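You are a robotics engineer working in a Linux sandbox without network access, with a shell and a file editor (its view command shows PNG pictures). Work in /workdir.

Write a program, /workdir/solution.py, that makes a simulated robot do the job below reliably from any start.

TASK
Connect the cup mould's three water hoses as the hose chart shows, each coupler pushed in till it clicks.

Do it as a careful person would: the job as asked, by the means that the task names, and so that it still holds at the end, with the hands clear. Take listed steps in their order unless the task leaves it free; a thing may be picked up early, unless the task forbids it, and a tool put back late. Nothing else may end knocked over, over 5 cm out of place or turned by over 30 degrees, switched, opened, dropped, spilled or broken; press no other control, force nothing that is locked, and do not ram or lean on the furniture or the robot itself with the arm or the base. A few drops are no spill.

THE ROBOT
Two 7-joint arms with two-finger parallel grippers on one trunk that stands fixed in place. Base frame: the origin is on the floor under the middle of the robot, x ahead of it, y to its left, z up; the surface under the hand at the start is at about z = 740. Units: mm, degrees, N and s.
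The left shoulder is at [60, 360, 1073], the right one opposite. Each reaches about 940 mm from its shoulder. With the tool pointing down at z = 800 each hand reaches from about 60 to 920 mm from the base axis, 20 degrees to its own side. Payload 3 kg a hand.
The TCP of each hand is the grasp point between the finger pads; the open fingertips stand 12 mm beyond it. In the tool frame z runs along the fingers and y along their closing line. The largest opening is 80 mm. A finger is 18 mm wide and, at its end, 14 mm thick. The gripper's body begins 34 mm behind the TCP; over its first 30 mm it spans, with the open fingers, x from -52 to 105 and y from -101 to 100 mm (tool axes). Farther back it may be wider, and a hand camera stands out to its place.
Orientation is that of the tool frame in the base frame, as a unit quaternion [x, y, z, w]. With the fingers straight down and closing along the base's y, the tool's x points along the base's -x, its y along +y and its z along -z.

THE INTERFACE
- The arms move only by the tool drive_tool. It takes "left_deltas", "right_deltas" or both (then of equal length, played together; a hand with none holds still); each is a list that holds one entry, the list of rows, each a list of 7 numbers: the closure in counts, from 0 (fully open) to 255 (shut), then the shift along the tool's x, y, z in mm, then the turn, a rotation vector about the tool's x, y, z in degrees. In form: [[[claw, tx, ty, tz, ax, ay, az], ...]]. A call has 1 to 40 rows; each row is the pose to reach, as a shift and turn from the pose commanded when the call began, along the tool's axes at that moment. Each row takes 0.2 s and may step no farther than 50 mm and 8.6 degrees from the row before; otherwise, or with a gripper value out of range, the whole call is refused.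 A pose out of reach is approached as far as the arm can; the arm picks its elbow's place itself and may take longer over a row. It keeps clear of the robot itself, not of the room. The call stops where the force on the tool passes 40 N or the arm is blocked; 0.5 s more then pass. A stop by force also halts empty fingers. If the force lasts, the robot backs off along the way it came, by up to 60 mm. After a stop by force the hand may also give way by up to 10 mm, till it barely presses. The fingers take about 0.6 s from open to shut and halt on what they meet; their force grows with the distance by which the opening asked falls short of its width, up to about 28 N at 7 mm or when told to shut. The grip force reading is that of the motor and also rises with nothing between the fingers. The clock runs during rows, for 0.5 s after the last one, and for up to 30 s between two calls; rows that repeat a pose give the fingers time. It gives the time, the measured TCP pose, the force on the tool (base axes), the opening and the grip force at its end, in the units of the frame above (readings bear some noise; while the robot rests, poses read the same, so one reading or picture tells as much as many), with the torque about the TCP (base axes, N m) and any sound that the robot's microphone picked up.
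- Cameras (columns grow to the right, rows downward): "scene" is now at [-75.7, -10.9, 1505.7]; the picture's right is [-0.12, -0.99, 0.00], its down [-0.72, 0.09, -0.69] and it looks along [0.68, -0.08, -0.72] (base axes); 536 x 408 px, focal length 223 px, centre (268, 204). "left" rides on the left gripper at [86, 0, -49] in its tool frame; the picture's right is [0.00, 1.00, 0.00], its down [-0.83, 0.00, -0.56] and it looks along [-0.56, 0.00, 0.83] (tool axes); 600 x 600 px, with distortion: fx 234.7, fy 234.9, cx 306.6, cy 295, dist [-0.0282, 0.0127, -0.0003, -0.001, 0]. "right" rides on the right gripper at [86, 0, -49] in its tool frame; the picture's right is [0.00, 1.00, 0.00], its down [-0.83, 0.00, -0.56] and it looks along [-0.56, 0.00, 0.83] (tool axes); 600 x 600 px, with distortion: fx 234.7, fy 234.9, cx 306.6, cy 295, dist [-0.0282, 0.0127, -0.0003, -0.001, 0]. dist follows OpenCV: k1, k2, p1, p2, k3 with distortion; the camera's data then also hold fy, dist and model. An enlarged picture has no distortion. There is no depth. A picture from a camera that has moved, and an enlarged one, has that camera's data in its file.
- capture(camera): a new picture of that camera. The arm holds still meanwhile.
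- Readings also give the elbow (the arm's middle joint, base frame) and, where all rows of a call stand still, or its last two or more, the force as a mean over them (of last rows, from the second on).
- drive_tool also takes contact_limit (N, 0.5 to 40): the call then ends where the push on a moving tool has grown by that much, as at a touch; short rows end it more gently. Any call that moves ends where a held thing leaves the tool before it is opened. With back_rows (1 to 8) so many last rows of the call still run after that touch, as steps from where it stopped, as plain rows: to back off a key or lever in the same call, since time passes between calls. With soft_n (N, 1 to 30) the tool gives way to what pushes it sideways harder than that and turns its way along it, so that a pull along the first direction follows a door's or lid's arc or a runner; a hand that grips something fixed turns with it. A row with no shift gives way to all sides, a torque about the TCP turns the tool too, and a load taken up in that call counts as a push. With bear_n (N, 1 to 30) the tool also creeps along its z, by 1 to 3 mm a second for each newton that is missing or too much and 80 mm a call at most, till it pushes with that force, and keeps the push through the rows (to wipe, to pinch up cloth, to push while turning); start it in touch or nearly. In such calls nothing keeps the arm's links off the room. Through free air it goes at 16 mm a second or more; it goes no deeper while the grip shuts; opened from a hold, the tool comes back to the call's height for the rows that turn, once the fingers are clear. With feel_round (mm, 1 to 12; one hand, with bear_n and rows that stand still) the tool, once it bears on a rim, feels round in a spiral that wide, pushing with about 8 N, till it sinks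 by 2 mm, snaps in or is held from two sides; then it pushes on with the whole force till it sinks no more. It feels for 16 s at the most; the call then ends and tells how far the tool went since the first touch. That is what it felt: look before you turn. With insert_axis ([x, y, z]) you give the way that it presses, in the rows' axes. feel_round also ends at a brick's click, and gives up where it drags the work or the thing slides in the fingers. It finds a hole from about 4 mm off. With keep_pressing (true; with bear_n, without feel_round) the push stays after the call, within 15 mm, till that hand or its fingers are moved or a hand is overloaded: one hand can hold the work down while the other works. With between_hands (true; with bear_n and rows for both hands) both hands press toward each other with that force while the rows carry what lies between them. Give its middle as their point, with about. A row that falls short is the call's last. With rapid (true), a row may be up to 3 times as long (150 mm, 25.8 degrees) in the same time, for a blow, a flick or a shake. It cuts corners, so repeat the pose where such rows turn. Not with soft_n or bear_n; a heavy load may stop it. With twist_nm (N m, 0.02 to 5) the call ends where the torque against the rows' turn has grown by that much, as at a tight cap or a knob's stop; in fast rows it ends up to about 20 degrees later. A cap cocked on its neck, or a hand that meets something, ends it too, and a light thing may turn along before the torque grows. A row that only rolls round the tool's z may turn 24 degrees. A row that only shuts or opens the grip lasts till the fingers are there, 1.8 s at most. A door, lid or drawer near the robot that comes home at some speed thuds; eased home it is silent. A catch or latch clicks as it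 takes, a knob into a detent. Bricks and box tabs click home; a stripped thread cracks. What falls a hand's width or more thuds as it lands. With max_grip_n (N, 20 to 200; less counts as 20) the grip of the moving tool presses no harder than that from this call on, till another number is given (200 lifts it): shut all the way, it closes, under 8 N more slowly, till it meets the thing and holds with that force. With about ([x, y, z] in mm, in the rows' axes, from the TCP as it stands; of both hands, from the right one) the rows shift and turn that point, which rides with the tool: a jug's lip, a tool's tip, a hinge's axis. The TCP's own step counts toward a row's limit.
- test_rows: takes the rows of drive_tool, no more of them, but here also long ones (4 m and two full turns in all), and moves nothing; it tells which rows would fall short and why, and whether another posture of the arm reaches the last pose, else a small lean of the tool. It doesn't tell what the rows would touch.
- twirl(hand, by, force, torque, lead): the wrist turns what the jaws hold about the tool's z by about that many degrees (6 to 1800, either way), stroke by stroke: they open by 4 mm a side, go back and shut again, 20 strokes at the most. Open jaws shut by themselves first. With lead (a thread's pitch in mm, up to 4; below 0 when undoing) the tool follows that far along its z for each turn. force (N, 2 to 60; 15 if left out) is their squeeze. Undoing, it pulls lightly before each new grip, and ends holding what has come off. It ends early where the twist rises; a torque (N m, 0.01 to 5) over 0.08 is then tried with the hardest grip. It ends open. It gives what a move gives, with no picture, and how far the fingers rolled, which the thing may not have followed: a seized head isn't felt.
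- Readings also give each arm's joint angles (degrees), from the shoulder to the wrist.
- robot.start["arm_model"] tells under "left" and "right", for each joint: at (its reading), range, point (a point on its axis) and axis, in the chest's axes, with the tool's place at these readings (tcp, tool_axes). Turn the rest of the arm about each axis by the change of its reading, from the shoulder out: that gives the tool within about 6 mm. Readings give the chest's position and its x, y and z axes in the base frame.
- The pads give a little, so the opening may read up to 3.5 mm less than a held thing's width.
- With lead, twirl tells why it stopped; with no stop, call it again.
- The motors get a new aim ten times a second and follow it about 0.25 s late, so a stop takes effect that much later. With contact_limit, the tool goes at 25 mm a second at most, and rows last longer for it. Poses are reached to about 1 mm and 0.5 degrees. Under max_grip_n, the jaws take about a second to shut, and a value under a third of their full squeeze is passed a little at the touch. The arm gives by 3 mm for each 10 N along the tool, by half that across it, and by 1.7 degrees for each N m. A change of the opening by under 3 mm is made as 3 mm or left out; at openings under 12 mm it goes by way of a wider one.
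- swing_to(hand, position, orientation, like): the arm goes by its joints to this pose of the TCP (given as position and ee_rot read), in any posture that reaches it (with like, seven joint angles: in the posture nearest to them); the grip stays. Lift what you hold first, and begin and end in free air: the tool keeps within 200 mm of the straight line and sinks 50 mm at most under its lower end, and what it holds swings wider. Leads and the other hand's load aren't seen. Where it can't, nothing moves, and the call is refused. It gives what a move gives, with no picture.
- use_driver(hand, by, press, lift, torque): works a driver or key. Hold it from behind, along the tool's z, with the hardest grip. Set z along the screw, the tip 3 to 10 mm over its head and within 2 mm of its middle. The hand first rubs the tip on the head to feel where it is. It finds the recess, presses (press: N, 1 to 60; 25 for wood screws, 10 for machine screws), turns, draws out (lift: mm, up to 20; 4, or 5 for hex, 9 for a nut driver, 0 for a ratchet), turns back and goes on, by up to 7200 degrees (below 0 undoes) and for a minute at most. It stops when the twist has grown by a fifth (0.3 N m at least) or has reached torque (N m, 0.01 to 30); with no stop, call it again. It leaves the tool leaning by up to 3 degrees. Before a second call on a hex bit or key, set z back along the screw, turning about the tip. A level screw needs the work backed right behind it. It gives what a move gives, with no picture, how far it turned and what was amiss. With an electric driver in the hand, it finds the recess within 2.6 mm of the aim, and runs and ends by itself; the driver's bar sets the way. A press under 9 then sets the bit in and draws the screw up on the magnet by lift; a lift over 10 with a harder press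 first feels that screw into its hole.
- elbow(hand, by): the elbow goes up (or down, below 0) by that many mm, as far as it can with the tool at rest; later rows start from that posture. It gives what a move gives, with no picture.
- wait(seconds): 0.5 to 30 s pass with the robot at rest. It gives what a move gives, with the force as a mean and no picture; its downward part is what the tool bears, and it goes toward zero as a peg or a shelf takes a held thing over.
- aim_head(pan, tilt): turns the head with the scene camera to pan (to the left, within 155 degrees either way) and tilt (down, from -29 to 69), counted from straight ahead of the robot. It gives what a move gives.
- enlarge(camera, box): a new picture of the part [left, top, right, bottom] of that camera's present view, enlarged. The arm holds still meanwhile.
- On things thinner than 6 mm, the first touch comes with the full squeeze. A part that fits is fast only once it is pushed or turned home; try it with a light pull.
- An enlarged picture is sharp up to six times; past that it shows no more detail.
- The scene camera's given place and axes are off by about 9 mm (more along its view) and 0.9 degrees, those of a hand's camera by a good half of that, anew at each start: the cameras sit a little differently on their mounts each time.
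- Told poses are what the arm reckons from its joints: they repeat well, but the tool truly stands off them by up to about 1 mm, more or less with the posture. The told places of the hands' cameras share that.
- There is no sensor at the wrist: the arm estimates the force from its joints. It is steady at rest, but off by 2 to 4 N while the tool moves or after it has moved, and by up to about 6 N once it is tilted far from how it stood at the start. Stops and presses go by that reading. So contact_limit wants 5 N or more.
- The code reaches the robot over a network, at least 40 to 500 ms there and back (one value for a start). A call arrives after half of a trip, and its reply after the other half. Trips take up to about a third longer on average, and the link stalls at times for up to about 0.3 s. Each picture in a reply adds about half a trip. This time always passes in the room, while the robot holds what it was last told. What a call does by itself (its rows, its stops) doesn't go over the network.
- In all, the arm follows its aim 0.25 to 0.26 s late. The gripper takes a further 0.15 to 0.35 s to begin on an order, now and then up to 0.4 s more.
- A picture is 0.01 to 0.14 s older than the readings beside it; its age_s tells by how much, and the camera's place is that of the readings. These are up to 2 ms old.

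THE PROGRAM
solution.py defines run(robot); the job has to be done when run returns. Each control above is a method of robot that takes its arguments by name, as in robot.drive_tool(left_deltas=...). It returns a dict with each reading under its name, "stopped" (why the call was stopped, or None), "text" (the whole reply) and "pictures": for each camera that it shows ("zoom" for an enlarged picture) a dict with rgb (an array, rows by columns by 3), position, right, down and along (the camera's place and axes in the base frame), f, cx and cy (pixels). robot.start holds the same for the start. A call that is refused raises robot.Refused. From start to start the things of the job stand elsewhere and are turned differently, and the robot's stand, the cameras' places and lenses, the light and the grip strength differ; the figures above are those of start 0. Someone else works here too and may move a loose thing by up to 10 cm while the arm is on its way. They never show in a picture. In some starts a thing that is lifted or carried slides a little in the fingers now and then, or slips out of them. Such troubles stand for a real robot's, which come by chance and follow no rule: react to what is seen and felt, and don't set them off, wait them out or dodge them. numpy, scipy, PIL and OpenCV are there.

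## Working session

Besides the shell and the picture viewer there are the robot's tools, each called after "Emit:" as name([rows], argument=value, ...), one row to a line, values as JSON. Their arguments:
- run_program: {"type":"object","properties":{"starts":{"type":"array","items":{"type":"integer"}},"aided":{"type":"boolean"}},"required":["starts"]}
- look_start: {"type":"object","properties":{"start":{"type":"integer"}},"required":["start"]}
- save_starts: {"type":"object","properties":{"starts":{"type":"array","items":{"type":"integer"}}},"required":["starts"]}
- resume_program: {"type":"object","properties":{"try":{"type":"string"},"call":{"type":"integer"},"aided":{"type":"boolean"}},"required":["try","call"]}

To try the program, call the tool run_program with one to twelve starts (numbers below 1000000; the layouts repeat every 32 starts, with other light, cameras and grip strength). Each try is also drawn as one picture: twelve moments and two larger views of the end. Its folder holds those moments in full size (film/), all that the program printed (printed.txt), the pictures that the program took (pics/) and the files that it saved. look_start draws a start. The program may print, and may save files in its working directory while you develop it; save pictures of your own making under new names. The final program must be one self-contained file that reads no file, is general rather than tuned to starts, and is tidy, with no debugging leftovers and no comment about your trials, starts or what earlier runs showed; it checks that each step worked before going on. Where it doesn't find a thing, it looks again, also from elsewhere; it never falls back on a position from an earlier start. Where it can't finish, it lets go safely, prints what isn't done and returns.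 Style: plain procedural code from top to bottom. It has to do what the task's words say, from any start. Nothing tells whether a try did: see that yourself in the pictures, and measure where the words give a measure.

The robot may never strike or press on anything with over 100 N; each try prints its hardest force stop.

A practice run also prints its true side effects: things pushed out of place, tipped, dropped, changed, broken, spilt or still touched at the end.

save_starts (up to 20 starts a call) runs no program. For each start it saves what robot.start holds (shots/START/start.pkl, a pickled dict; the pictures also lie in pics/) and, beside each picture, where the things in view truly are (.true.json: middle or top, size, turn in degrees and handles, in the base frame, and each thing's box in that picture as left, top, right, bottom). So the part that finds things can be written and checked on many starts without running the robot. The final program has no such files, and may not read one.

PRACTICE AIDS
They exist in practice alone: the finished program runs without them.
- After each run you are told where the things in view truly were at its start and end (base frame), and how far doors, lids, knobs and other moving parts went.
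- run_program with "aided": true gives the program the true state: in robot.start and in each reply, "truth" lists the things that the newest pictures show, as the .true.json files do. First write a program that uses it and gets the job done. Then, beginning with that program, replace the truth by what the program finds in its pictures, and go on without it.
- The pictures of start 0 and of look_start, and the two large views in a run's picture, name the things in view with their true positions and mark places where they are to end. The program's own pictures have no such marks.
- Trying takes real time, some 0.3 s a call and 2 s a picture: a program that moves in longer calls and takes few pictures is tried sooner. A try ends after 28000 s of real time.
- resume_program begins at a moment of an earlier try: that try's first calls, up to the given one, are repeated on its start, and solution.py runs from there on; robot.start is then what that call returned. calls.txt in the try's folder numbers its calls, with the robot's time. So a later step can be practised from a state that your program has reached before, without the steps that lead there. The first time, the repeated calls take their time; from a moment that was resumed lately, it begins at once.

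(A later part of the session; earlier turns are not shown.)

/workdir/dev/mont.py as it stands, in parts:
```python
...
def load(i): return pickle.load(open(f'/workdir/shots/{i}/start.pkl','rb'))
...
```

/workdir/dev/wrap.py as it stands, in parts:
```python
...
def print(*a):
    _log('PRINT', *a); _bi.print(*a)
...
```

```bash
cd /workdir/dev && wc -l *.py && cat p1_head.py p2_geo.py p3_ports.py
```

```text
   70 cal0.py
   23 dv.py
   19 geo.py
   20 lay.py
   22 lib0.py
   14 m.py
   11 mont.py
   32 p1_head.py
   93 p2_geo.py
  103 p3_ports.py
  118 p4_coup.py
  111 p5_move.py
   19 t1.py
   27 t2.py
   13 t3.py
   23 t4.py
    8 t5.py
    9 t6.py
   57 wrap.py
   56 x1.py
  848 total
"""Connect the cup mould's three water hoses as the hose chart shows.

Lengths are in mm, angles in degrees and forces in N. A pose is [x, y, z, yaw, pitch] in the
base frame. A hand at yaw 0 and pitch 0 points down with its camera behind it; pitch leans
its fingers forward. A coupler's pose is that of the joint between its sleeve and its
hexagon, heading for the nipple, with the hexagon's roll as a sixth number.
"""
import itertools

import cv2
import numpy as np
from scipy.ndimage import map_coordinates
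from scipy.optimize import least_squares, minimize
from scipy.spatial.distance import cdist
from scipy.spatial.transform import Rotation

HANDS = {"left": 1, "right": -1}
PORTS = ("RETURN", "FLOW", "1", "2", "3", "4")
COLOURS = ("black", "blue", "red")
UP = np.array([0.0, 0.0, 1.0])

TABLE_Z = 740.0
PORT_HEIGHT = 50.0
BLOCK_HEIGHT = 100.0
MANIFOLD_PITCH = 64.0
MOULD_PITCH = 60.0

SLEEVE_RADIUS = 8.8
HOSE_RADIUS = 3.5
HOSE_AT, CONE_AT, GRIP_AT, SHOULDER_AT, TIP_AT = -28.2, -22.4, -12.0, 12.0, 24.8

LEAN = 15.0


# ---------------------------------------------------------------- geometry

def frame(yaw, pitch=0.0, roll=0.0):
    """Matrix whose columns are forward, left and up."""
    return Rotation.from_euler("ZYX", [yaw, -pitch, roll], degrees=True).as_matrix()


def place(pose, points):
    """Base coordinates of points given as forward, left and up of a pose."""
    return pose[:3] + np.asarray(points, float) @ frame(*pose[3:5]).T


def shifted(pose, forward=0.0, left=0.0, up=0.0, yaw=0.0, pitch=0.0):
    """A pose moved along its own level axes."""
    return pose[:5] + np.r_[frame(pose[3]) @ [forward, left, up], yaw, pitch]


def lattice(*axes):
    """All combinations of the given values, one to a row."""
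    return np.stack(np.meshgrid(*axes, indexing="ij"), -1).reshape(-1, len(axes)).astype(float)


def rings(count, *sections):
    """Points round the forward axis, for sections given as place and radius."""
    turn = np.arange(count) * 2 * np.pi / count
    return np.vstack([np.c_[np.full(count, at), r * np.cos(turn), r * np.sin(turn)] for at, r in sections])


def wrapped(angle, middle=0.0):
    return (angle - middle + 180) % 360 - 180 + middle


# ---------------------------------------------------------------- pictures

def ramp(values, none, full):
    return np.clip((values - none) / (full - none), 0, 1)


def camera(picture, mount):
    """The pinhole camera of a picture, corrected by the shift and turn of its mount."""
    axes = np.array([picture["right"], picture["down"], picture["along"]])
    return {"at": picture["position"] + mount[:3] @ axes,
            "axes": Rotation.from_rotvec(mount[3:], degrees=True).as_matrix() @ axes,
            "f": picture["f"], "centre": np.array([picture["cx"], picture["cy"]]) - 0.5}


def view_of(picture, mount):
    """A camera together with maps, from 0 to 1, of how much each pixel shows each colour."""
    rgb = cv2.GaussianBlur(picture["rgb"].astype(np.float32), (0, 0), 0.7)
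    tint = np.log((rgb + 8) / (rgb[..., 1:2] + 8))
    cast = np.median(np.vstack([tint[np.abs(tint).max(2) < 0.28], np.zeros(3)]), 0)
    red, _, blue = np.float32(tint - cast).transpose(2, 0, 1)
    view = dict(camera(picture, mount), picture=picture)
    view["brass"] = ramp(-blue, 0.1, 0.5) * ramp(red, -0.06, 0.04) * ramp(red, 0.75, 0.5)
    view["red"] = ramp(red, 0.2, 0.7) * (1 - view["brass"])
    view["blue"] = ramp(blue - red, 0.25, 0.85)
    coloured = np.clip(view["brass"] + view["red"] + view["blue"], 0, 1)
    light = rgb.max(2)
    ground = np.percentile(light[:400][coloured[:400] < 0.5], 60)
    view["black"] = ramp(light / ground, 0.72, 0.47) * (1 - coloured)
    view["any"] = np.clip(coloured + view["black"], 0, 1)
    return view


def project(view, points):
    seen = (np.asarray(points) - view["at"]) @ view["axes"].T
    return seen[..., :2] / np.maximum(seen[..., 2:], 1) * view["f"] + view["centre"]


def back_project(view, pixels, origin, normal=UP):
    """Where the pixels' rays meet the plane through origin."""
    flat = (np.asarray(pixels, float) - view["centre"]) / view["f"]
    rays = np.concatenate([flat, np.ones_like(flat[..., :1])], -1) @ view["axes"]
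    return view["at"] + rays * ((origin - view["at"]) @ normal / (rays @ normal))[..., None]


def sample(view, name, points):
    """A colour map's values at points in space; 0 outside the picture."""
    pixels = project(view, points)
    return map_coordinates(view[name], [pixels[..., 1], pixels[..., 0]], order=1)


def outline(view, points):
    """The convex outline of points in the picture, in sixteenths of a pixel."""
    return cv2.convexHull(np.clip(project(view, points) * 16, -1e6, 1e6).round().astype(np.int32))


def blobs(mask, least, most=np.inf):
    """Centres of a mask's patches with an area in the given range."""
    _, _, stats, centres = cv2.connectedComponentsWithStats(mask.astype(np.uint8))
    return centres[1:][(stats[1:, 4] >= least) & (stats[1:, 4] <= most)]


# ---------------------------------------------------------------- seeing the ports

def hexagon_scores(view, pose, left, right, height):
    """Match a port's hexagon on the face round a pose, every half millimetre: +1 for brass
    on steel, -1 for steel on brass. Gives the scores and their places."""
    rim = 17
    across, up = np.meshgrid(np.arange(left + rim, -right - rim - 0.1, -0.5),
                             np.arange(-height - rim, height + rim + 0.1, 0.5))
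    points = place(pose, np.stack([0 * up, across, up], -1))
    grain = np.indices(up.shape).sum(0) % 2 * 0.05  # keeps plain patches from matching
    face = np.float32(sample(view, "brass", points) + grain)
    across, up = np.abs(np.meshgrid(*[np.arange(-rim, rim + 0.1, 0.5)] * 2))
    size = np.maximum(across, across / 2 + up * 0.866)
    pattern = np.clip((11 - size) / 1.5 + 0.5, 0, 1).astype(np.float32)
    counted = ((np.hypot(across, up) > 7) & (size < 14.5)).astype(np.float32)
    scores = cv2.matchTemplate(face, pattern, cv2.TM_CCOEFF_NORMED, mask=counted)
    return scores, points[2 * rim:-2 * rim, 2 * rim:-2 * rim]


def find_row(view):
    """Rough poses of all six ports, or None: four brass rings in a line, and to their left
    the manifold's pair, of which FLOW is under the blue label."""
    spots = back_project(view, blobs(view["brass"] > 0.4, 12, 2000), UP * (TABLE_Z + PORT_HEIGHT))
    for first, last in itertools.permutations(spots, 2):
        across = first - last
        if abs(np.linalg.norm(across) - 3 * MOULD_PITCH) > 12 or across[1] < 2 * MOULD_PITCH:
            continue
        mould = np.linspace(first, last, 4)
        if cdist(mould, spots).min(1).max() > 5:
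            continue
        yaw = np.degrees(np.arctan2(-across[0], across[1]))
        scores, points = hexagon_scores(view, np.r_[first, yaw, 0], 400, -80, 20)
        scores, step = cv2.dilate(-scores, np.ones((5, 7))), int(2 * MANIFOLD_PITCH)
        pairs = (scores[:, :-step] + scores[:, step:]) / 2
        if pairs.max() < 0.7:
            continue
        row, column = np.unravel_index(pairs.argmax(), pairs.shape)
        poses = [np.r_[point, yaw, 0] for point in (points[row, column], points[row, column + step], *mould)]
        label = lattice([0], range(-24, 25, 4), range(24, 43, 3))
        poses[:2] = sorted(poses[:2], key=lambda pose: sample(view, "blue", place(pose, label)).mean())
        return dict(zip(PORTS, poses))
    return None


def find_port(view, name, pose, reach):
    """The middle of a port on the face within reach of a pose, or None."""
    scores, points = hexagon_scores(view, pose, reach, reach, reach)
    scores = scores if name.isdigit() else -scores
    if scores.max() < 0.82:
        return None
    peak = points[np.unravel_index(scores.argmax(), scores.shape)]
    weight = np.maximum(scores - scores.max() + 0.06, 0) * (np.linalg.norm(points - peak, axis=2) < 3)
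    return np.tensordot(weight, points, 2) / weight.sum()


def find_pads(views):
    """The open finger pads, as pairs of a place and a pixel in the first view. They are the
    dark patches that stay put while the hand moves."""
    light = np.percentile([view["picture"]["rgb"].max(2) for view in views], 65, axis=0)
    dark, ground = np.percentile(light[350:460, 140:470], [4, 50])
    mask = cv2.morphologyEx(np.uint8(light < 0.62 * dark + 0.38 * ground), cv2.MORPH_OPEN, np.ones((5, 5)))
    pairs = []
    for side in (-1, 1):
        pad = place(views[0]["hand"], [0, side * (views[0]["opening"] / 2 + 5.2), -2.3])
        pairs += [(pad, pixel) for pixel in blobs(mask, 1200, 4000)
                  if np.linalg.norm(pixel - project(views[0], pad)) < 50]
    return pairs


def calibrate(views, rough):
    """Solve for a hand camera's mount and the ports' poses as that arm reckons them."""
    sights = []
    for view in views:
        for index, name in enumerate(PORTS):
            point = find_port(view, name, rough[name], 24)
            if point is not None:
                sights.append((view["picture"], index, project(view, point)))
    counts = np.bincount([index for _, index, _ in sights], minlength=6)
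    if counts[:2].sum() < 2 or counts[2:].sum() < 8:
        return None
    pads = find_pads(views)
    gaps = np.array([np.linalg.norm(rough[name][:2] - rough["1"][:2]) for name in PORTS[:2]])

    def row(x):
        lefts = np.r_[gaps + x[11], -MOULD_PITCH * np.arange(4)]
        return x[6:9] + np.outer(lefts, frame(x[9], 0, x[10])[:, 1])

    def miss(picture, mount, point, pixel):
        eye = camera(picture, mount)
        return (project(eye, point) - pixel) * ((point - eye["at"]) @ eye["axes"][2]) / eye["f"]

    def errors(x):
        ports = row(x)
        misses = [miss(picture, x[:6], ports[index], pixel) for picture, index, pixel in sights]
        misses += [2 * miss(views[0]["picture"], x[:6], pad, pixel) for pad, pixel in pads]
        return np.r_[np.ravel(misses), x[:3] / 15, x[3:6], x[10]]

    fit = least_squares(errors, np.r_[np.zeros(6), rough["1"][:4], 0, 0], loss="soft_l1", f_scale=0.5)
    if np.percentile(np.abs(fit.fun), 80) > 1.0:
        return None
    return fit.x[:6], {name: np.r_[point, fit.x[9], 0] for name, point in zip(PORTS, row(fit.x))}
```

```bash
cd /workdir/dev && cat p4_coup.py p5_move.py x1.py wrap.py dv.py
```

```text
# ---------------------------------------------------------------- seeing the couplers

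COUPLER_PARTS = ((1, rings(12, (HOSE_AT - 10, HOSE_RADIUS), (HOSE_AT, HOSE_RADIUS))),
                 (1, rings(24, (HOSE_AT, 6), (CONE_AT, SLEEVE_RADIUS), (0, SLEEVE_RADIUS))),
                 (2, rings(6, (0, 10.3), (SHOULDER_AT, 10.3))),
                 (2, rings(12, (SHOULDER_AT, 4.3), (TIP_AT - 2.6, 4.3), (TIP_AT, 2.6))))


def find_couplers(view, hidden):
    """Rough poses of the loose couplers, as pairs of colour and pose. Brass that is seen
    within one of the hidden bodies doesn't count."""
    brass = np.uint8(view["brass"] > 0.5)
    for body in hidden:
        cv2.fillConvexPoly(brass, outline(view, body), 0, shift=4)
    spots = back_project(view, np.argwhere(brass)[:, ::-1], UP * (TABLE_Z + 12))
    spots = np.unique((spots / 2).round(), axis=0) * 2
    spots = spots[np.linalg.norm(spots - view["at"], axis=1) < 700]
    yaws = np.arange(-180, 180, 8)
    turns = np.array([frame(yaw).T for yaw in yaws])

    def share(name, forward, left):
        return sample(view, name, spots[:, None, None] + lattice(forward, left, [0]) @ turns).mean(-1)

    head = (2 * share("brass", [-3, 3], [-7, 0, 7]) + share("brass", [9, 13], [0])) / 3
    head -= (share("brass", [13], [-9, 9]) + share("brass", [23], [0])) / 6
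    scores = np.array([np.minimum(head + 0.2, sleeve + 0.2) + head + sleeve + share(colour, [-40, -46], [0]) / 3
                       - share(colour, [-14, -26], [-14, 14]) / 3
                       for colour in COLOURS for sleeve in [share(colour, [-12, -20, -28], [-6, 0, 6])]])
    found = []
    while scores.size and scores.max() > 2.2:
        colour, spot, turn = np.unravel_index(scores.argmax(), scores.shape)
        pose = np.r_[spots[spot], yaws[turn], 0]
        found.append((COLOURS[colour], np.r_[shifted(pose, -SHOULDER_AT / 2), 0], scores.max()))
        scores[:, cdist(spots, place(pose, [[0, 0, 0], [9, 0, 0]])).min(1) < 14] = 0
    return found


def coupler_misfit(views, colour, guess):
    """A function that tells how badly a coupler's pose explains the pictures: -1 where all
    of its outline is filled with the right colours, +1 where none is."""
    costs = []
    for view in views:
        area = 800 * (view["f"] / np.linalg.norm(guess[:3] - view["at"])) ** 2 * len(views)
        counted = view.get("counted", 1) / area
        costs.append([np.float32((1 - 2 * view[name]) * counted) for name in (colour, "brass")])

    def misfit(pose):
        axes, total = frame(*pose[3:6]), 0.0
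        for view, cost in zip(views, costs):
            from_behind = (pose[:3] - view["at"]) @ axes[:, 0] > 0
            labels = np.zeros(cost[0].shape, np.uint8)
            for label, points in COUPLER_PARTS[::-1 if from_behind else 1]:
                cv2.fillConvexPoly(labels, outline(view, pose[:3] + points @ axes.T), label, shift=4)
            x, y, width, height = cv2.boundingRect(labels)
            box = np.s_[y:y + height, x:x + width]
            total += sum(cost[k][box][labels[box] == k + 1].sum() for k in (0, 1))
        return total

    return misfit


def refine(cost, start, steps):
    """The values near start at which a cost is least, and that cost."""
    for scale in (1, 0.5, 0.25):
        simplex = np.vstack([start, start + np.diag(steps) * scale])
        best = minimize(cost, start, method="Nelder-Mead", options={"initial_simplex": simplex, "maxfev": 250})
        start = best.x
    return start, best.fun


def fit_coupler(views, colour, guess):
    """The pose of a lying coupler and its misfit. Two views also give its height."""
    misfit = coupler_misfit(views, colour, guess)
    ray = views[0]["at"] - guess[:3]
    ray = np.r_[ray / ray[2], 0, 0, 0]
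    heights = TABLE_Z + SLEEVE_RADIUS + np.arange(0, 40, 3)
    start = min((guess + ray * (height - guess[2]) for height in heights), key=misfit)
    return refine(lambda pose: misfit(pose) + (pose[4] / 150) ** 2, start, [2, 2, 3, 6, 5, 15])


def fit_held(view, expected):
    """How the coupler sits in the fingers, and how clearly that shows. The seat is its grip
    point's offset forward, left and up from the TCP and its pitch against the hand. From
    behind, the sleeve mirrors the room, so this goes by its round edges, not its colour."""
    light = cv2.GaussianBlur(np.log(view["picture"]["rgb"] + np.float32(12)), (0, 0), 1.6)
    down, right = np.gradient(light, axis=(0, 1))
    weight = ((right ** 2 + down ** 2).sum(2) + 0.008 ** 2) ** -0.8
    edges = dict(view, upright=(right ** 2 - down ** 2).sum(2) * weight, slanted=2 * (right * down).sum(2) * weight)
    top, low = np.r_[36:145:6], np.r_[205:245:5, 300:340:5]
    along = np.r_[0 * top, np.full(len(top) + len(low), CONE_AT)] - GRIP_AT
    turn = np.radians(np.r_[top, top, low]) + [[0], [0.01]]
    arcs = np.stack([0 * turn + along, SLEEVE_RADIUS * np.cos(turn), SLEEVE_RADIUS * np.sin(turn)], -1)

    def scores(seats):
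        turns = Rotation.from_euler("Y", -seats[:, 3:], degrees=True).as_matrix()
        points, beside = place(view["hand"], seats[:, None, :3] + arcs[:, None] @ turns.transpose(0, 2, 1))
        run = project(view, beside) - project(view, points)
        slope = 2 * np.arctan2(run[..., 1], run[..., 0])
        match = -np.cos(slope) * sample(edges, "upright", points) - np.sin(slope) * sample(edges, "slanted", points)
        front, rear, under = [part.mean(1) for part in np.split(match, [len(top), 2 * len(top)], 1)]
        doubt = np.sum(((seats - expected) / [40, 10, 100, 200]) ** 2, 1)
        return front + rear + np.minimum(front, rear) + under / 2 - doubt

    seats = expected + lattice(np.r_[-9:10:3], [-0.5, 0, 0.5], np.r_[-8:8:0.4], np.r_[-24:24.1:1.5])
    seat = seats[scores(seats).argmax()]
    for size in (1, 0.5, 0.25):
        seats = seat + lattice(*[np.r_[-3:4]] * 4) * [0.8, 0.12, 0.2, 0.5] * size
        values = scores(seats)
        seat = seats[values.argmax()]
    return seat, values.max()


def held_pose(hand, seat):
    """The pose of a coupler that sits so in a hand at that pose."""
    grip = np.r_[place(hand, seat[:3]), hand[3], hand[4] + seat[3]]
    return np.r_[place(grip, [-GRIP_AT, 0, 0]), grip[3:]]


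# ---------------------------------------------------------------- moving and looking

def hand_pose(job, hand):
    reading = job["reading"]
    axes = Rotation.from_quat(reading[hand + "_ee_rot"]).as_matrix() * [-1, 1, -1]
    yaw, pitch, _ = Rotation.from_matrix(axes).as_euler("ZYX", degrees=True)
    return for_wrist(hand, np.r_[reading[hand + "_position"], yaw, -pitch])


def for_wrist(hand, pose):
    """The same pose, its yaw counted within the turn that this hand's wrist can make."""
    return np.r_[pose[:3], wrapped(pose[3], -55 * HANDS[hand]), pose[4]]


def rows_to(job, hand, poses, opening):
    """One row of drive_tool for each pose."""
    tool = Rotation.from_quat(job["reading"][hand + "_ee_rot"]).as_matrix()
    rows = []
    for pose in poses:
        shift = (pose[:3] - job["reading"][hand + "_position"]) @ tool
        turn = Rotation.from_matrix(tool.T @ (frame(*pose[3:5]) * [-1, 1, -1])).as_rotvec(degrees=True)
        rows.append([round(255 * (1 - opening / 80)), *np.r_[shift, turn].tolist()])
    return {hand + "_deltas": [rows]}


def in_reach(robot, job, hand, poses):
    rows = rows_to(job, hand, [for_wrist(hand, pose) for pose in poses], 80)
    return "fall short" not in robot.test_rows(**rows)["text"]


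def move(robot, job, hand, poses, opening, step=40.0, **options):
    """Take a hand through poses, by step mm a row at most. False if it was stopped."""
    way = [hand_pose(job, hand)]
    for pose in poses:
        start, leg = way[-1], for_wrist(hand, pose) - way[-1]
        count = int(max(np.linalg.norm(leg[:3]) / step, np.linalg.norm(leg[3:]) / 7)) + 1
        way += [start + leg * (k + 1) / count for k in range(count)]
    for first in range(1, len(way), 24):
        job["reading"] = robot.drive_tool(**rows_to(job, hand, way[first:first + 24], opening), **options)
        if job["reading"]["stopped"]:
            return False
    return True


def set_fingers(robot, job, hand, opening):
    """Open or shut the fingers in place; gives the opening that they reach."""
    row = [round(255 * (1 - opening / 80)), 0, 0, 0, 0, 0, 0]
    job["reading"] = robot.drive_tool(**{hand + "_deltas": [[row, row]]})
    return job["reading"][hand + "_opening"]


def look(robot, job, hand, point=None, size=600):
    """A view from a hand's camera: all of it, or size pixels round a point, enlarged."""
    pose, corner = hand_pose(job, hand), np.zeros(2)
    if point is not None:
        eye = job["eyes"][hand]
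        pixel = project(eye, place(eye["hand"], (point - pose[:3]) @ frame(*pose[3:])))
        corner = np.clip(pixel - size / 2, 0, 600 - size)
    box = [int(edge) for edge in np.r_[corner, corner + size]]
    picture = robot.enlarge(camera=hand, box=box)["pictures"]["zoom"]
    return dict(view_of(picture, job["mounts"][hand]), hand=pose, opening=job["reading"][hand + "_opening"])


def park(robot, job, hand):
    """Take an empty hand up and out to its own side."""
    pose = hand_pose(job, hand)
    rest = np.array([450, 470 * HANDS[hand], TABLE_Z + 310, 0, 0])
    if np.linalg.norm(pose - rest) > 20:
        move(robot, job, hand, [shifted(pose, up=max(0, TABLE_Z + 190 - pose[2])), rest], 80)


def locate_row(robot, job):
    """Rough poses of the ports from the head's camera, else from a hand's; None if unseen."""
    pan, tilt = job["reading"]["head pan, tilt"]
    for turn, nod in ((0, 0), (0, -10), (18, -5), (-18, -5), (0, 10), (36, -5), (-36, -5)):
        if turn or nod:
            job["reading"] = robot.aim_head(pan=pan + turn, tilt=tilt + nod)
        picture = robot.enlarge(camera="scene", box=[168, 110, 368, 262])["pictures"]["zoom"]
        rough = find_row(view_of(picture, np.zeros(6)))
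        if rough:
            return rough
    for hand, side in HANDS.items():
        for y in (300, 100, -100):
            move(robot, job, hand, [np.array([520, side * y, TABLE_Z + 260, 0, 10])], 80)
            rough = rough or find_row(look(robot, job, hand))
        park(robot, job, hand)
        if rough:
            return rough
    return None


def measure_ports(robot, job, hand, rough):
    """Look at the ports from several sides, to learn their poses and the camera's mount."""
    side, views = HANDS[hand], []
    middle = np.mean(list(rough.values()), 0)
    stations = ((220, 40, 200, 0, 5), (160, 130, 120, -30, 20), (120, 10, 85, 0, 35),
                (170, -60, 120, 25, 20), (230, 20, 90, 0, 30))
    for extra in (0, 30):
        for back, left, up, yaw, pitch in stations:
            move(robot, job, hand, [shifted(middle, -back - extra, side * left, up + extra, side * yaw, pitch)], 80)
            views.append(look(robot, job, hand))
        if extra:
            rough = find_row(views[0]) or rough
        solved = calibrate(views, rough)
        if solved:
            job["mounts"][hand], job["ports"][hand] = solved
            job["eyes"][hand] = dict(camera(views[0]["picture"], solved[0]), hand=views[0]["hand"])
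            return True
    return False

def run(robot):
    job = {"reading": robot.start, "mounts": dict.fromkeys(HANDS, np.zeros(6)), "ports": {}, "eyes": {}}
    for hand in HANDS: park(robot, job, hand)
    rough = locate_row(robot, job)
    for hand in HANDS:
        measure_ports(robot, job, hand, rough); park(robot, job, hand)
    plugged=[]
    for n,(colour, name, pick) in enumerate((("black","2",max),("black","4",min),("blue","FLOW",max),("blue","1",min),("red","RETURN",max),("red","3",min))):
        hand = "left" if rough[name][1] > -30 else "right"
        for other in HANDS:
            if other != hand: park(robot, job, other)
        ports=job["ports"][hand]; port=ports[name]; middle=np.mean(list(ports.values()),0)
        move(robot, job, hand, [shifted(middle,-190,30*HANDS[hand],250,0,-15)], 80)
        hid=[place(ports['1'],lattice([-5,150],[-250,290],[-50,55]))]+[place(ports[k],lattice([-20,0],[-13,13],[-13,13])) for k in plugged]
        F=[f for f in find_couplers(look(robot, job, hand),hid) if f[0]==colour]
        if not F: continue
        p=pick(F,key=lambda f:f[1][1])[1]
        move(robot, job, hand, [shifted(p,30,0,115,0,-5)], 80)
        a=look(robot, job, hand, p[:3], 280)
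        p=min(find_couplers(a,hid),key=lambda f:np.linalg.norm(f[1][:3]-p[:3]))[1]
        move(robot, job, hand, [shifted(p,-13,0,62,0,LEAN)], 30)
        b=look(robot, job, hand, p[:3], 200)
        p,m=fit_coupler([a,b],colour,p)
        g=np.r_[place(p,[GRIP_AT,0,0]),p[3],LEAN]; g[2]=max(g[2]+3,TABLE_Z+14.5)
        move(robot, job, hand, [shifted(g,up=22)], 30)
        move(robot, job, hand, [g], 30, 4, contact_limit=8)
        set_fingers(robot, job, hand, 0)
        move(robot, job, hand, [shifted(g,up=55)], 0, 15)
        fit_held(look(robot, job, hand, hand_pose(job,hand)[:3], 200),colour)
        pre=shifted(port,-60,0,0,0,LEAN)
        move(robot, job, hand, [shifted(pre,-30,0,35),pre], 0, 20)
        v=look(robot, job, hand, hand_pose(job,hand)[:3], 200)
        c,m=fit_held(v,colour)
        seen=find_port(v,name,port,4); _log('seen',None if seen is None else seen-port[:3])
        h=v['hand']; tip=(place(c,[TIP_AT,0,0])-h[:3])@frame(*h[3:]); _log('tip',tip)
        pitch=h[4]-c[4]
        at=np.r_[port[:3]-frame(port[3],pitch)@tip,port[3],pitch]; _log('at',at)
        move(robot, job, hand, [shifted(at,-6)], 0, 5)
        move(robot, job, hand, [shifted(at,-3)], 0, 5)
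        fit_held(look(robot, job, hand, hand_pose(job,hand)[:3], 200),colour)
        ax=np.array([-np.cos(np.radians(pitch)),0,np.sin(np.radians(pitch))])
        if n%2==0:
            for k in range(14):
                job['reading']=r=robot.drive_tool(**{hand+'_deltas':[[[255,*(ax*1.5).tolist(),0,0,0]]]})
                if r[hand+'_force'][0]<-28 or r['stopped']: break
        else:
            job['reading']=r=robot.drive_tool(**{hand+'_deltas':[[[255,*(ax*k).tolist(),0,0,0] for k in range(1,23)]]},contact_limit=26)
        fit_held(look(robot, job, hand, hand_pose(job,hand)[:3], 200),colour)
        for k in range(5):
            job['reading']=r=robot.drive_tool(**{hand+'_deltas':[[[255,*(-ax*1.5).tolist(),0,0,0]]]})
            if r[hand+'_force'][0]>7: break
        set_fingers(robot, job, hand, 32)
        move(robot, job, hand, [shifted(hand_pose(job,hand),-12,0,50),shifted(hand_pose(job,hand),-40,0,100)], 32,20)
    move(robot, job, hand, [shifted(middle,-190,30*HANDS[hand],250,0,-15)], 80); look(robot, job, hand)
    park(robot, job, hand)


# ==== development wrapper (not part of the final program) ====
import pickle as _pk, time as _time, builtins as _bi
np.set_printoptions(precision=1, suppress=True, linewidth=220)
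_LOG = open('log.txt', 'w'); _D = {'n': 0, 'v': 0, 'truth': None, 'depth': 0}
def _log(*a):
    _bi.print('  ' * _D['depth'] + ' '.join(str(x) for x in a), file=_LOG, flush=True)
def print(*a):
    _log('PRINT', *a); _bi.print(*a)
def _s(x):
    if isinstance(x, dict): return 'view%s' % x.get('id', '') if 'centre' in x else ('' if 'reading' in x else '{' + ','.join(f'{k}:{_s(v)}' for k, v in x.items()) + '}')
    if isinstance(x, (list, tuple)): return '(' + ' '.join(_s(y) for y in x) + ')'
    if isinstance(x, np.ndarray): return np.array2string(x, separator=',').replace(' ', '') if x.size < 10 else f'arr{x.shape}'
    if isinstance(x, (float, np.floating)): return f'{x:.2f}'
    if isinstance(x, _Proxy): return ''
    return str(x)
class _Proxy:
    def __init__(s, r): s.r = r; s.start = r.start; s.Refused = r.Refused
    def __getattr__(s, name):
        def call(**kw):
            r = getattr(s.r, name)(**kw); _D['n'] += 1
            if r.get('truth') and name == 'enlarge': _D['truth'] = [t for t in r['truth'] if 'coupler' in t['name'] or t['name'].endswith(' hose')]
            if name == 'drive_tool':
                h = 'left' if 'left_deltas' in kw else 'right'; rows = kw[h + '_deltas'][0]
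                extra = [l[:110] for l in r['text'].split('\n') if not l.startswith(('t:', 'stops so', 'left_', 'right_', 'chest', 'head')) and 'joints allow' not in l]
                _log(f"#{_D['n']} t={r['t']} {h[0]} n={len(rows)} c={rows[-1][0]}", _s(hand_pose({'reading': r}, h)), 'F', _s(np.array(r[h + '_force'])), 'op', r[h + '_opening'], 'j', _s(np.round(r[h + '_joint angles']).astype(int)), {k: v for k, v in kw.items() if 'deltas' not in k and k != 'insert_axis'} or '', extra or '')
            elif name == 'test_rows':
                if 'short' in r['text']: _log(f"#{_D['n']} test", r['text'][:150])
            return r
        return call
def _truth(colour, pose):
    if not _D['truth']: return ''
    T = [t for t in _D['truth'] if t['name'] == colour + ' coupler']
    if not T: return ''
    c = place(pose, [-1.5, 0, 0]); t = min(T, key=lambda t: np.linalg.norm(t['centre'] - c))
    return f"err {_s(c - t['centre'])} tilt {t['tilt']}"
def _trace(name):
    f = globals()[name]
    def g(*a, **k):
        if name in _OUTER: _log('>', name, *[_s(x) for x in a]); _D['depth'] += 1
        try: out = f(*a, **k)
        finally:
            if name in _OUTER: _D['depth'] -= 1
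        if name == 'look':
            out['id'] = _D['n']; pic = dict(out['picture']); pic['rgb'] = cv2.imencode('.png', pic['rgb'])[1]
            _pk.dump(dict(pic=pic, mount=a[1]['mounts'][a[2]], hand=out['hand'], opening=out['opening'], which=a[2], truth=_D['truth'], ports=a[1]['ports'].get(a[2]), plugged=dict(a[1].get('plugged', {}))), open(f"v{_D['n']:03d}.pkl", 'wb'))
        else:
            _log('<' if name in _OUTER else '=', name, *([] if name in _OUTER else [_s(x)[:60] for x in a]), '->', _s(out)[:420], _truth(a[1], out[0]) if name in ('fit_held', 'fit_coupler') else '')
        return out
    globals()[name] = g
_OUTER = [n for n in ('measure_ports', 'survey', 'inspect', 'pick_up', 'plug_in', 'lay_aside', 'push_home', 'let_go', 'lay_down', 'work_on', 'check_plugged', 'line_up') if n in globals()]
for _n in _OUTER + [n for n in ('look', 'calibrate', 'find_couplers', 'fit_coupler', 'fit_held', 'choose', 'choose_grip', 'free_place', 'read_chart', 'port_seen') if n in globals()]: _trace(_n)
_run = run
def run(robot):
    p = _Proxy(robot); _run(p)
    _log('END calls', _D['n'])
import pickle,glob,time,sys,os
for f in sorted(glob.glob('/workdir/dev/p[0-9]_*.py')): exec(open(f).read())
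np.set_printoptions(precision=1,suppress=True,linewidth=200)
def L(f): return pickle.load(open(f,'rb'))
def W(run,n):
    D=L(f'/workdir/runs/{run}/v{n:03d}.pkl');D['pic']['rgb']=cv2.imdecode(D['pic']['rgb'],1)
    return dict(view_of(D['pic'],D['mount']),**{k:D[k] for k in ('hand','opening','truth','ports','which','plugged')})
def draw(v,pose,size=200,half=40,name=None):
    im=v['picture']['rgb'][:,:,::-1].copy() if name is None else cv2.cvtColor(np.uint8(v[name]*255),cv2.COLOR_GRAY2BGR)
    if pose is None: return cv2.resize(im,(size,size),interpolation=cv2.INTER_AREA)
    A=frame(*pose[3:6])
    for l,p in COUPLER_PARTS: cv2.polylines(im,[outline(v,pose[:3]+p@A.T)],True,(0,255,0) if l==1 else (255,255,255),1,cv2.LINE_AA,4)
    c=project(v,pose[:3]-A[:,0]*5);s=size/(2*half*v['f']/((pose[:3]-v['at'])@v['axes'][2]))
    return cv2.warpAffine(im,np.array([[s,0,size/2-s*c[0]],[0,s,size/2-s*c[1]]]),(size,size))
def sheet(ims,cols,name='a'):
    ims=list(ims)
    while len(ims)%cols: ims.append(ims[0]*0)
    cv2.imwrite(f'/workdir/v/{name}.png',np.vstack([np.hstack(ims[i:i+cols]) for i in range(0,len(ims),cols)]))
def lab(im,t):
    im=im.copy();cv2.putText(im,str(t),(3,14),0,.5,(0,255,255),1,cv2.LINE_AA);return im
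import re
def held(run):
    return [(int(a),b) for a,b in re.findall(r'= fit_held view(\d+) (\w+)',open(f'/workdir/runs/{run}/log.txt').read())]
```

```bash
cd /workdir && python3 -c "
import pickle,numpy as np
s=pickle.load(open('shots/0/start.pkl','rb'))
for h in ('left','right'):
    m=s['arm_model'][h]
    print(m if isinstance(m,list) else {k:v for k,v in m.items()})
"; cut -c1-200 runs/008_start11/log.txt | head -70
```

```text
{'at': [20.79, -2.8, 6.08, 124.81, 0.35, 57.95, 26.67], 'range': [[-164.0, 164.0], [-99.0, 99.0], [-164.0, 164.0], [6.0, 174.0], [-164.0, 164.0], [-33.0, 179.0], [-209.0, 119.0]], 'point': [[60.0, 360.0, 0.0], [60.0, 360.0, 0.0], [45.6, 365.5, 315.6], [119.1, 328.2, 319.6], [448.9, 162.0, 185.9], [448.9, 162.0, 185.9], [527.5, 122.5, 78.9]], 'axis': [[0.0, 0.0, -1.0], [0.355, 0.9349, 0.0], [0.0456, -0.0173, -0.9988], [0.4518, 0.8921, 0.0052], [-0.7575, 0.3806, 0.5304], [0.449, 0.8936, 0.0], [-0.0003, 0.0001, 1.0]], 'slides': [False, False, False, False, False, False, False], 'tcp': [527.6, 122.5, -21.1], 'tool_axes': [[-1.0, 0.0001, -0.0003], [0.0001, 1.0, -0.0001], [0.0003, -0.0001, -1.0]]}
{'at': [-0.42, -4.98, 0.24, 123.2, -0.01, 61.71, -0.25], 'range': [[-164.0, 164.0], [-99.0, 99.0], [-164.0, 164.0], [6.0, 174.0], [-164.0, 164.0], [-33.0, 179.0], [-209.0, 119.0]], 'point': [[60.0, -360.0, 0.0], [60.0, -360.0, 0.0], [32.6, -359.8, 314.8], [114.8, -360.1, 322.0], [492.1, -361.3, 213.1], [492.1, -361.3, 213.1], [580.2, -361.6, 106.2]], 'axis': [[0.0, 0.0, 1.0], [0.0073, 1.0, 0.0], [-0.0868, 0.0006, 0.9962], [0.0031, 1.0, -0.0004], [0.8811, -0.0029, -0.4729], [0.003, 1.0, -0.0005], [0.0011, -0.0005, -1.0]], 'slides': [False, False, False, False, False, False, False], 'tcp': [580.3, -361.6, 6.2], 'tool_axes': [[-1.0, -0.0014, -0.0011], [-0.0014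, 1.0, -0.0005], [0.0011, -0.0005, -1.0]]}
#1 t=2.7 l n=10 c=0 [449.6,469.8,1050.2,0.,-0.] F [1.4,-0.5,-1.1] op 80.0  
#2 t=5.4 r n=9 c=0 [449.8,-470.1,1049.3,0.1,0.1] F [1.7,1.,1.8] op 80.0  
> measure_ports   left {RETURN:[731.9,218.9,789.,0.8,0.],FLOW:[732.9,154.9,789.,0.8,0.],1:[735.3,-14.1,790.,0.8,0.],2:[736.2,-73.9,790.,0.8,0.],3:[737.1,-133.7,790.,0.8,0.],4:[738.,-193.5,790.,0.8,0.]
  #4 t=10.0 l n=12 c=0 [514.7,31.1,990.6,0.8,4.9] F [2.4,-1.1,-1.1] op 80.0  
  #6 t=13.3 l n=5 c=0 [573.6,119.1,909.2,-28.9,19.9] F [2.2,0.1,-1.3] op 80.0  
  #8 t=15.9 l n=5 c=0 [614.,0.4,875.9,0.7,34.9] F [2.,-0.5,-1.9] op 80.0  
  #10 t=18.6 l n=5 c=0 [566.2,-69.,908.6,25.9,20.] F [3.2,1.1,-2.3] op 80.0  
  #12 t=20.9 l n=4 c=0 [504.2,10.,880.1,0.7,30.] F [4.,-1.6,-1.6] op 80.0  
  = calibrate (view5 view7 view9 view11 view13) {RETURN:[731.9,218.9,789.,0.8,0.],FLOW:[732.9,154.9,789.,0.8 -> ([-3.2,1.6,-3.1,0.2,0.4,0.4] {RETURN:[727.5,211.5,789.9,0.,0.],FLOW:[727.6,147.5,790.,0.
< measure_ports -> True 
#14 t=26.7 l n=14 c=0 [449.7,469.2,1052.1,0.1,-0.1] F [0.5,-0.3,-1.1] op 80.0  
> measure_ports   right {RETURN:[731.9,218.9,789.,0.8,0.],FLOW:[732.9,154.9,789.,0.8,0.],1:[735.3,-14.1,790.,0.8,0.],2:[736.2,-73.9,790.,0.8,0.],3:[737.1,-133.7,790.,0.8,0.],4:[738.,-193.5,790.,0.8,0.
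  #15 t=30.5 r n=11 c=0 [515.7,-51.1,989.7,1.,5.] F [0.7,0.,0.7] op 80.0  
  #17 t=33.0 r n=5 c=0 [576.5,-139.1,909.9,30.8,20.2] F [0.8,-0.1,-0.6] op 80.0  
  #19 t=35.7 r n=5 c=0 [615.9,-18.9,874.2,0.8,34.8] F [0.8,-1.,1.9] op 80.0  
  #21 t=39.0 r n=5 c=0 [565.8,50.9,908.7,-23.9,20.3] F [1.7,0.2,1.1] op 80.0  
  #23 t=41.3 r n=4 c=0 [504.2,-29.7,879.3,0.9,30.3] F [0.7,0.5,0.1] op 80.0  
  = calibrate (view16 view18 view20 view22 view24) {RETURN:[731.9,218.9,789.,0.8,0.],FLOW:[732.9,154.9,789.,0.8 -> ([0.9,-4.,-1.4,-0.2,0.4,0.4] {RETURN:[728.6,211.9,789.9,-0.,0.],FLOW:[728.6,147.9,790
< measure_ports -> True 
#25 t=46.2 r n=14 c=0 [447.5,-470.3,1050.,-0.1,-0.3] F [1.,1.9,1.] op 80.0  
#26 t=49.6 r n=11 c=0 [541.1,-42.7,1037.,-0.4,-14.8] F [0.4,-1.2,-0.8] op 80.0  
= find_couplers view27 (arr(8, 3)) -> ((red [594.7,-158.8,752.,28.,0.,0.] 3.50) (blue [672.4,216.1,752.,-20.,0.,0.] 3.49) (red [666.4,-312.1,752.,20.,0.,0.] 3.46) (blue [636.4,112.1,752.,-20.,0.,0.] 3
#28 t=52.4 r n=6 c=0 [619.7,32.7,898.3,2.9,-6.9] F [0.2,1.3,1.1] op 80.0  ['right hand out of reach, approached as far as the arm can: row 5 (row 5: joint 1 at its end (1 is at the shoulder); short by
= find_couplers view29 (arr(8, 3)) -> ((blue [634.4,110.1,752.,-20.,0.,0.] 3.53) (black [620.,-56.4,752.,4.,0.,0.] 3.53) (black [610.,49.6,752.,4.,0.,0.] 3.52)) 
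#30 t=55.3 r n=4 c=159 [597.7,47.6,814.3,4.3,14.8] F [0.3,-0.9,-0.2] op 30.1  
= fit_coupler (view29 view31) black [610.,49.6,752.,4.,0.,0.] -> ([606.8,49.4,749.5,6.7,1.5,3.4] -1.00) err [-0.7,-0.8,0.5] tilt 90
#32 t=58.0 r n=1 c=159 [593.3,48.1,775.9,6.7,15.] F [2.2,1.1,1.] op 30.1  
#33 t=60.1 r n=6 c=159 [593.2,48.2,754.8,6.7,15.] F [1.3,0.3,2.4] op 30.1 {'contact_limit': 8} 
#34 t=61.8 r n=2 c=255 [593.4,48.1,754.5,6.7,15.] F [1.5,0.1,2.2] op 17.1  
#35 t=63.5 r n=4 c=255 [593.6,47.3,809.9,6.6,15.1] F [1.5,-0.5,-0.5] op 17.1  
= fit_held view36 black -> ([607.7,49.,797.3,6.6,-16.6,3.] -0.47) err [0.3,-0.1,-6.3] tilt 90
#37 t=67.3 r n=10 c=255 [668.,-80.,790.2,0.,15.2] F [1.1,-1.2,0.4] op 17.1  
= fit_held view38 black -> ([673.2,-80.,788.4,0.,35.9,-1.] -0.65) err [-9.,-0.,2.5] tilt 90
seen None
tip [27.7 -0.   5.7]
at [700.6 -80.1 794.6  -0.  -20.7]
#39 t=70.1 r n=6 c=255 [674.4,-76.8,794.9,0.,-2.2] F [-2.5,1.5,0.3] op 16.7  ['stops so far: 1, the hardest at 49 N', 'stopped in row 5 (right hand): the force on the tool passed its limit at 49 N (th
#40 t=71.5 r n=5 c=255 [671.9,-74.4,796.6,0.,-5.2] F [0.1,-0.2,-0.4] op 16.7  ['stops so far: 2, the hardest at 49 N', 'stopped in row 3 (right hand): the force on the tool passed its limit at 45 N (t
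= fit_held view41 black -> ([679.7,-75.1,788.1,0.,-14.2,-12.1] -0.45) err [-3.8,-0.1,1.5] tilt 71
#42 t=73.6 r n=1 c=255 [672.,-74.9,796.4,0.,-5.] F [-4.5,-0.6,-0.7] op 16.7  ['stops so far: 2, the hardest at 49 N']
#43 t=74.7 r n=1 c=255 [672.3,-74.8,796.,0.,-4.6] F [-10.4,-1.7,-0.5] op 16.7  ['stops so far: 2, the hardest at 49 N']
#44 t=75.7 r n=1 c=255 [672.4,-74.8,795.9,0.,-4.5] F [-15.1,-3.,-0.7] op 16.7  ['stops so far: 2, the hardest at 49 N']
#45 t=76.8 r n=1 c=255 [672.6,-75.1,795.6,0.,-4.5] F [-17.9,-4.,-0.3] op 16.7  ['stops so far: 2, the hardest at 49 N']
#46 t=77.9 r n=1 c=255 [672.8,-75.1,795.3,0.,-4.1] F [-23.4,-4.5,-1.9] op 16.7  ['stops so far: 2, the hardest at 49 N']
#47 t=78.9 r n=1 c=255 [672.9,-74.9,795.2,0.,-3.8] F [-28.1,-8.3,-0.6] op 16.7  ['stops so far: 2, the hardest at 49 N']
= fit_held view48 black -> ([680.2,-74.7,787.5,0.,-15.5,0.1] -0.47) err [-4.3,0.3,1.9] tilt 72
#49 t=81.0 r n=1 c=255 [672.7,-74.9,795.5,0.,-4.1] F [-22.6,-5.1,-1.1] op 16.7  ['stops so far: 2, the hardest at 49 N']
#50 t=82.0 r n=1 c=255 [672.5,-74.9,795.8,0.,-4.5] F [-18.8,-3.9,-1.7] op 16.7  ['stops so far: 2, the hardest at 49 N']
#51 t=83.1 r n=1 c=255 [672.4,-74.9,795.9,0.,-4.5] F [-15.1,-3.3,-0.8] op 16.7  ['stops so far: 2, the hardest at 49 N']
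#52 t=84.2 r n=1 c=255 [672.3,-75.,796.1,0.,-4.6] F [-12.1,-2.2,-1.2] op 16.7  ['stops so far: 2, the hardest at 49 N']
#53 t=85.2 r n=1 c=255 [672.1,-75.1,796.3,0.,-4.9] F [-6.3,-0.8,-0.1] op 16.7  ['stops so far: 2, the hardest at 49 N']
#54 t=87.3 r n=2 c=153 [672.1,-74.6,796.3,0.,-4.9] F [1.,0.,0.1] op 31.9  ['stops so far: 2, the hardest at 49 N']
#55 t=89.4 r n=6 c=153 [634.6,-76.,896.7,0.,-4.8] F [1.4,-0.3,-1.2] op 31.9  ['stops so far: 2, the hardest at 49 N']
#56 t=91.3 r n=5 c=0 [539.5,-43.3,1040.8,0.1,-15.4] F [1.1,0.9,-0.9] op 80.0  ['stops so far: 2, the hardest at 49 N']
= find_couplers view57 (arr(8, 3)) -> ((red [594.7,-158.8,752.,28.,0.,0.] 3.49) (red [664.7,-312.8,752.,28.,0.,0.] 3.47) (blue [636.4,112.1,752.,-20.,0.,0.] 3.47) (blue [672.4,216.1,752.,-20.,0.,0.] 3
#58 t=94.4 r n=7 c=0 [701.5,-78.6,867.1,27.7,-5.1] F [0.1,0.2,1.4] op 80.0  ['stops so far: 2, the hardest at 49 N']
= find_couplers view59 (arr(8, 3)) -> ((black [670.,-60.4,752.,4.,0.,0.] 3.52) (black [675.1,-91.5,752.,36.,0.,0.] 3.48)) 
#60 t=96.8 r n=4 c=159 [664.5,-98.8,814.2,35.9,15.3] F [1.5,-1.3,2.2] op 30.1  ['stops so far: 2, the hardest at 49 N']
= fit_coupler (view59 view61) black [675.1,-91.5,752.,36.,0.,0.] -> ([672.8,-94.,749.4,33.7,1.6,-1.6] -0.94) err [-0.4,-0.9,0.3] tilt 90
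#62 t=98.9 r n=1 c=159 [661.8,-102.3,776.9,33.8,15.1] F [0.3,0.2,-0.4] op 30.1  ['stops so far: 2, the hardest at 49 N']
#63 t=101.0 r n=6 c=159 [661.3,-101.5,754.,33.7,15.] F [1.5,-0.5,-0.7] op 30.1 {'contact_limit': 8} ['stops so far: 2, the hardest at 49 N']
#64 t=102.6 r n=2 c=255 [661.5,-101.6,754.1,33.9,14.8] F [1.4,-0.9,-1.1] op 17.1  ['stops so far: 2, the hardest at 49 N']
#65 t=104.3 r n=4 c=255 [661.9,-101.6,808.9,33.7,14.6] F [0.9,-0.7,-1.1] op 17.1  ['stops so far: 2, the hardest at 49 N']
= fit_held view66 black -> ([671.5,-95.1,797.3,33.7,-16.6,7.9] -0.45) err [-2.7,-1.9,-6.3] tilt 90
#67 t=107.9 r n=9 c=255 [668.2,-200.,789.9,-0.2,15.3] F [1.3,0.,-0.1] op 16.7  ['stops so far: 2, the hardest at 49 N']
= fit_held view68 black -> ([662.7,-200.1,790.,-0.2,31.8,-7.3] -0.94) err [-19.6,-0.1,4.2] tilt 91
seen None
tip [18.5 -0.1  8.6]
at [ 708.3 -200.   787.3   -0.   -16.5]
#69 t=110.8 r n=7 c=255 [676.9,-200.5,790.6,-0.,1.6] F [0.7,-1.9,-1.1] op 17.1  ['stops so far: 3, the hardest at 58 N', 'stopped in row 5 (right hand): the force on the tool passed its limit at 58 N 
```

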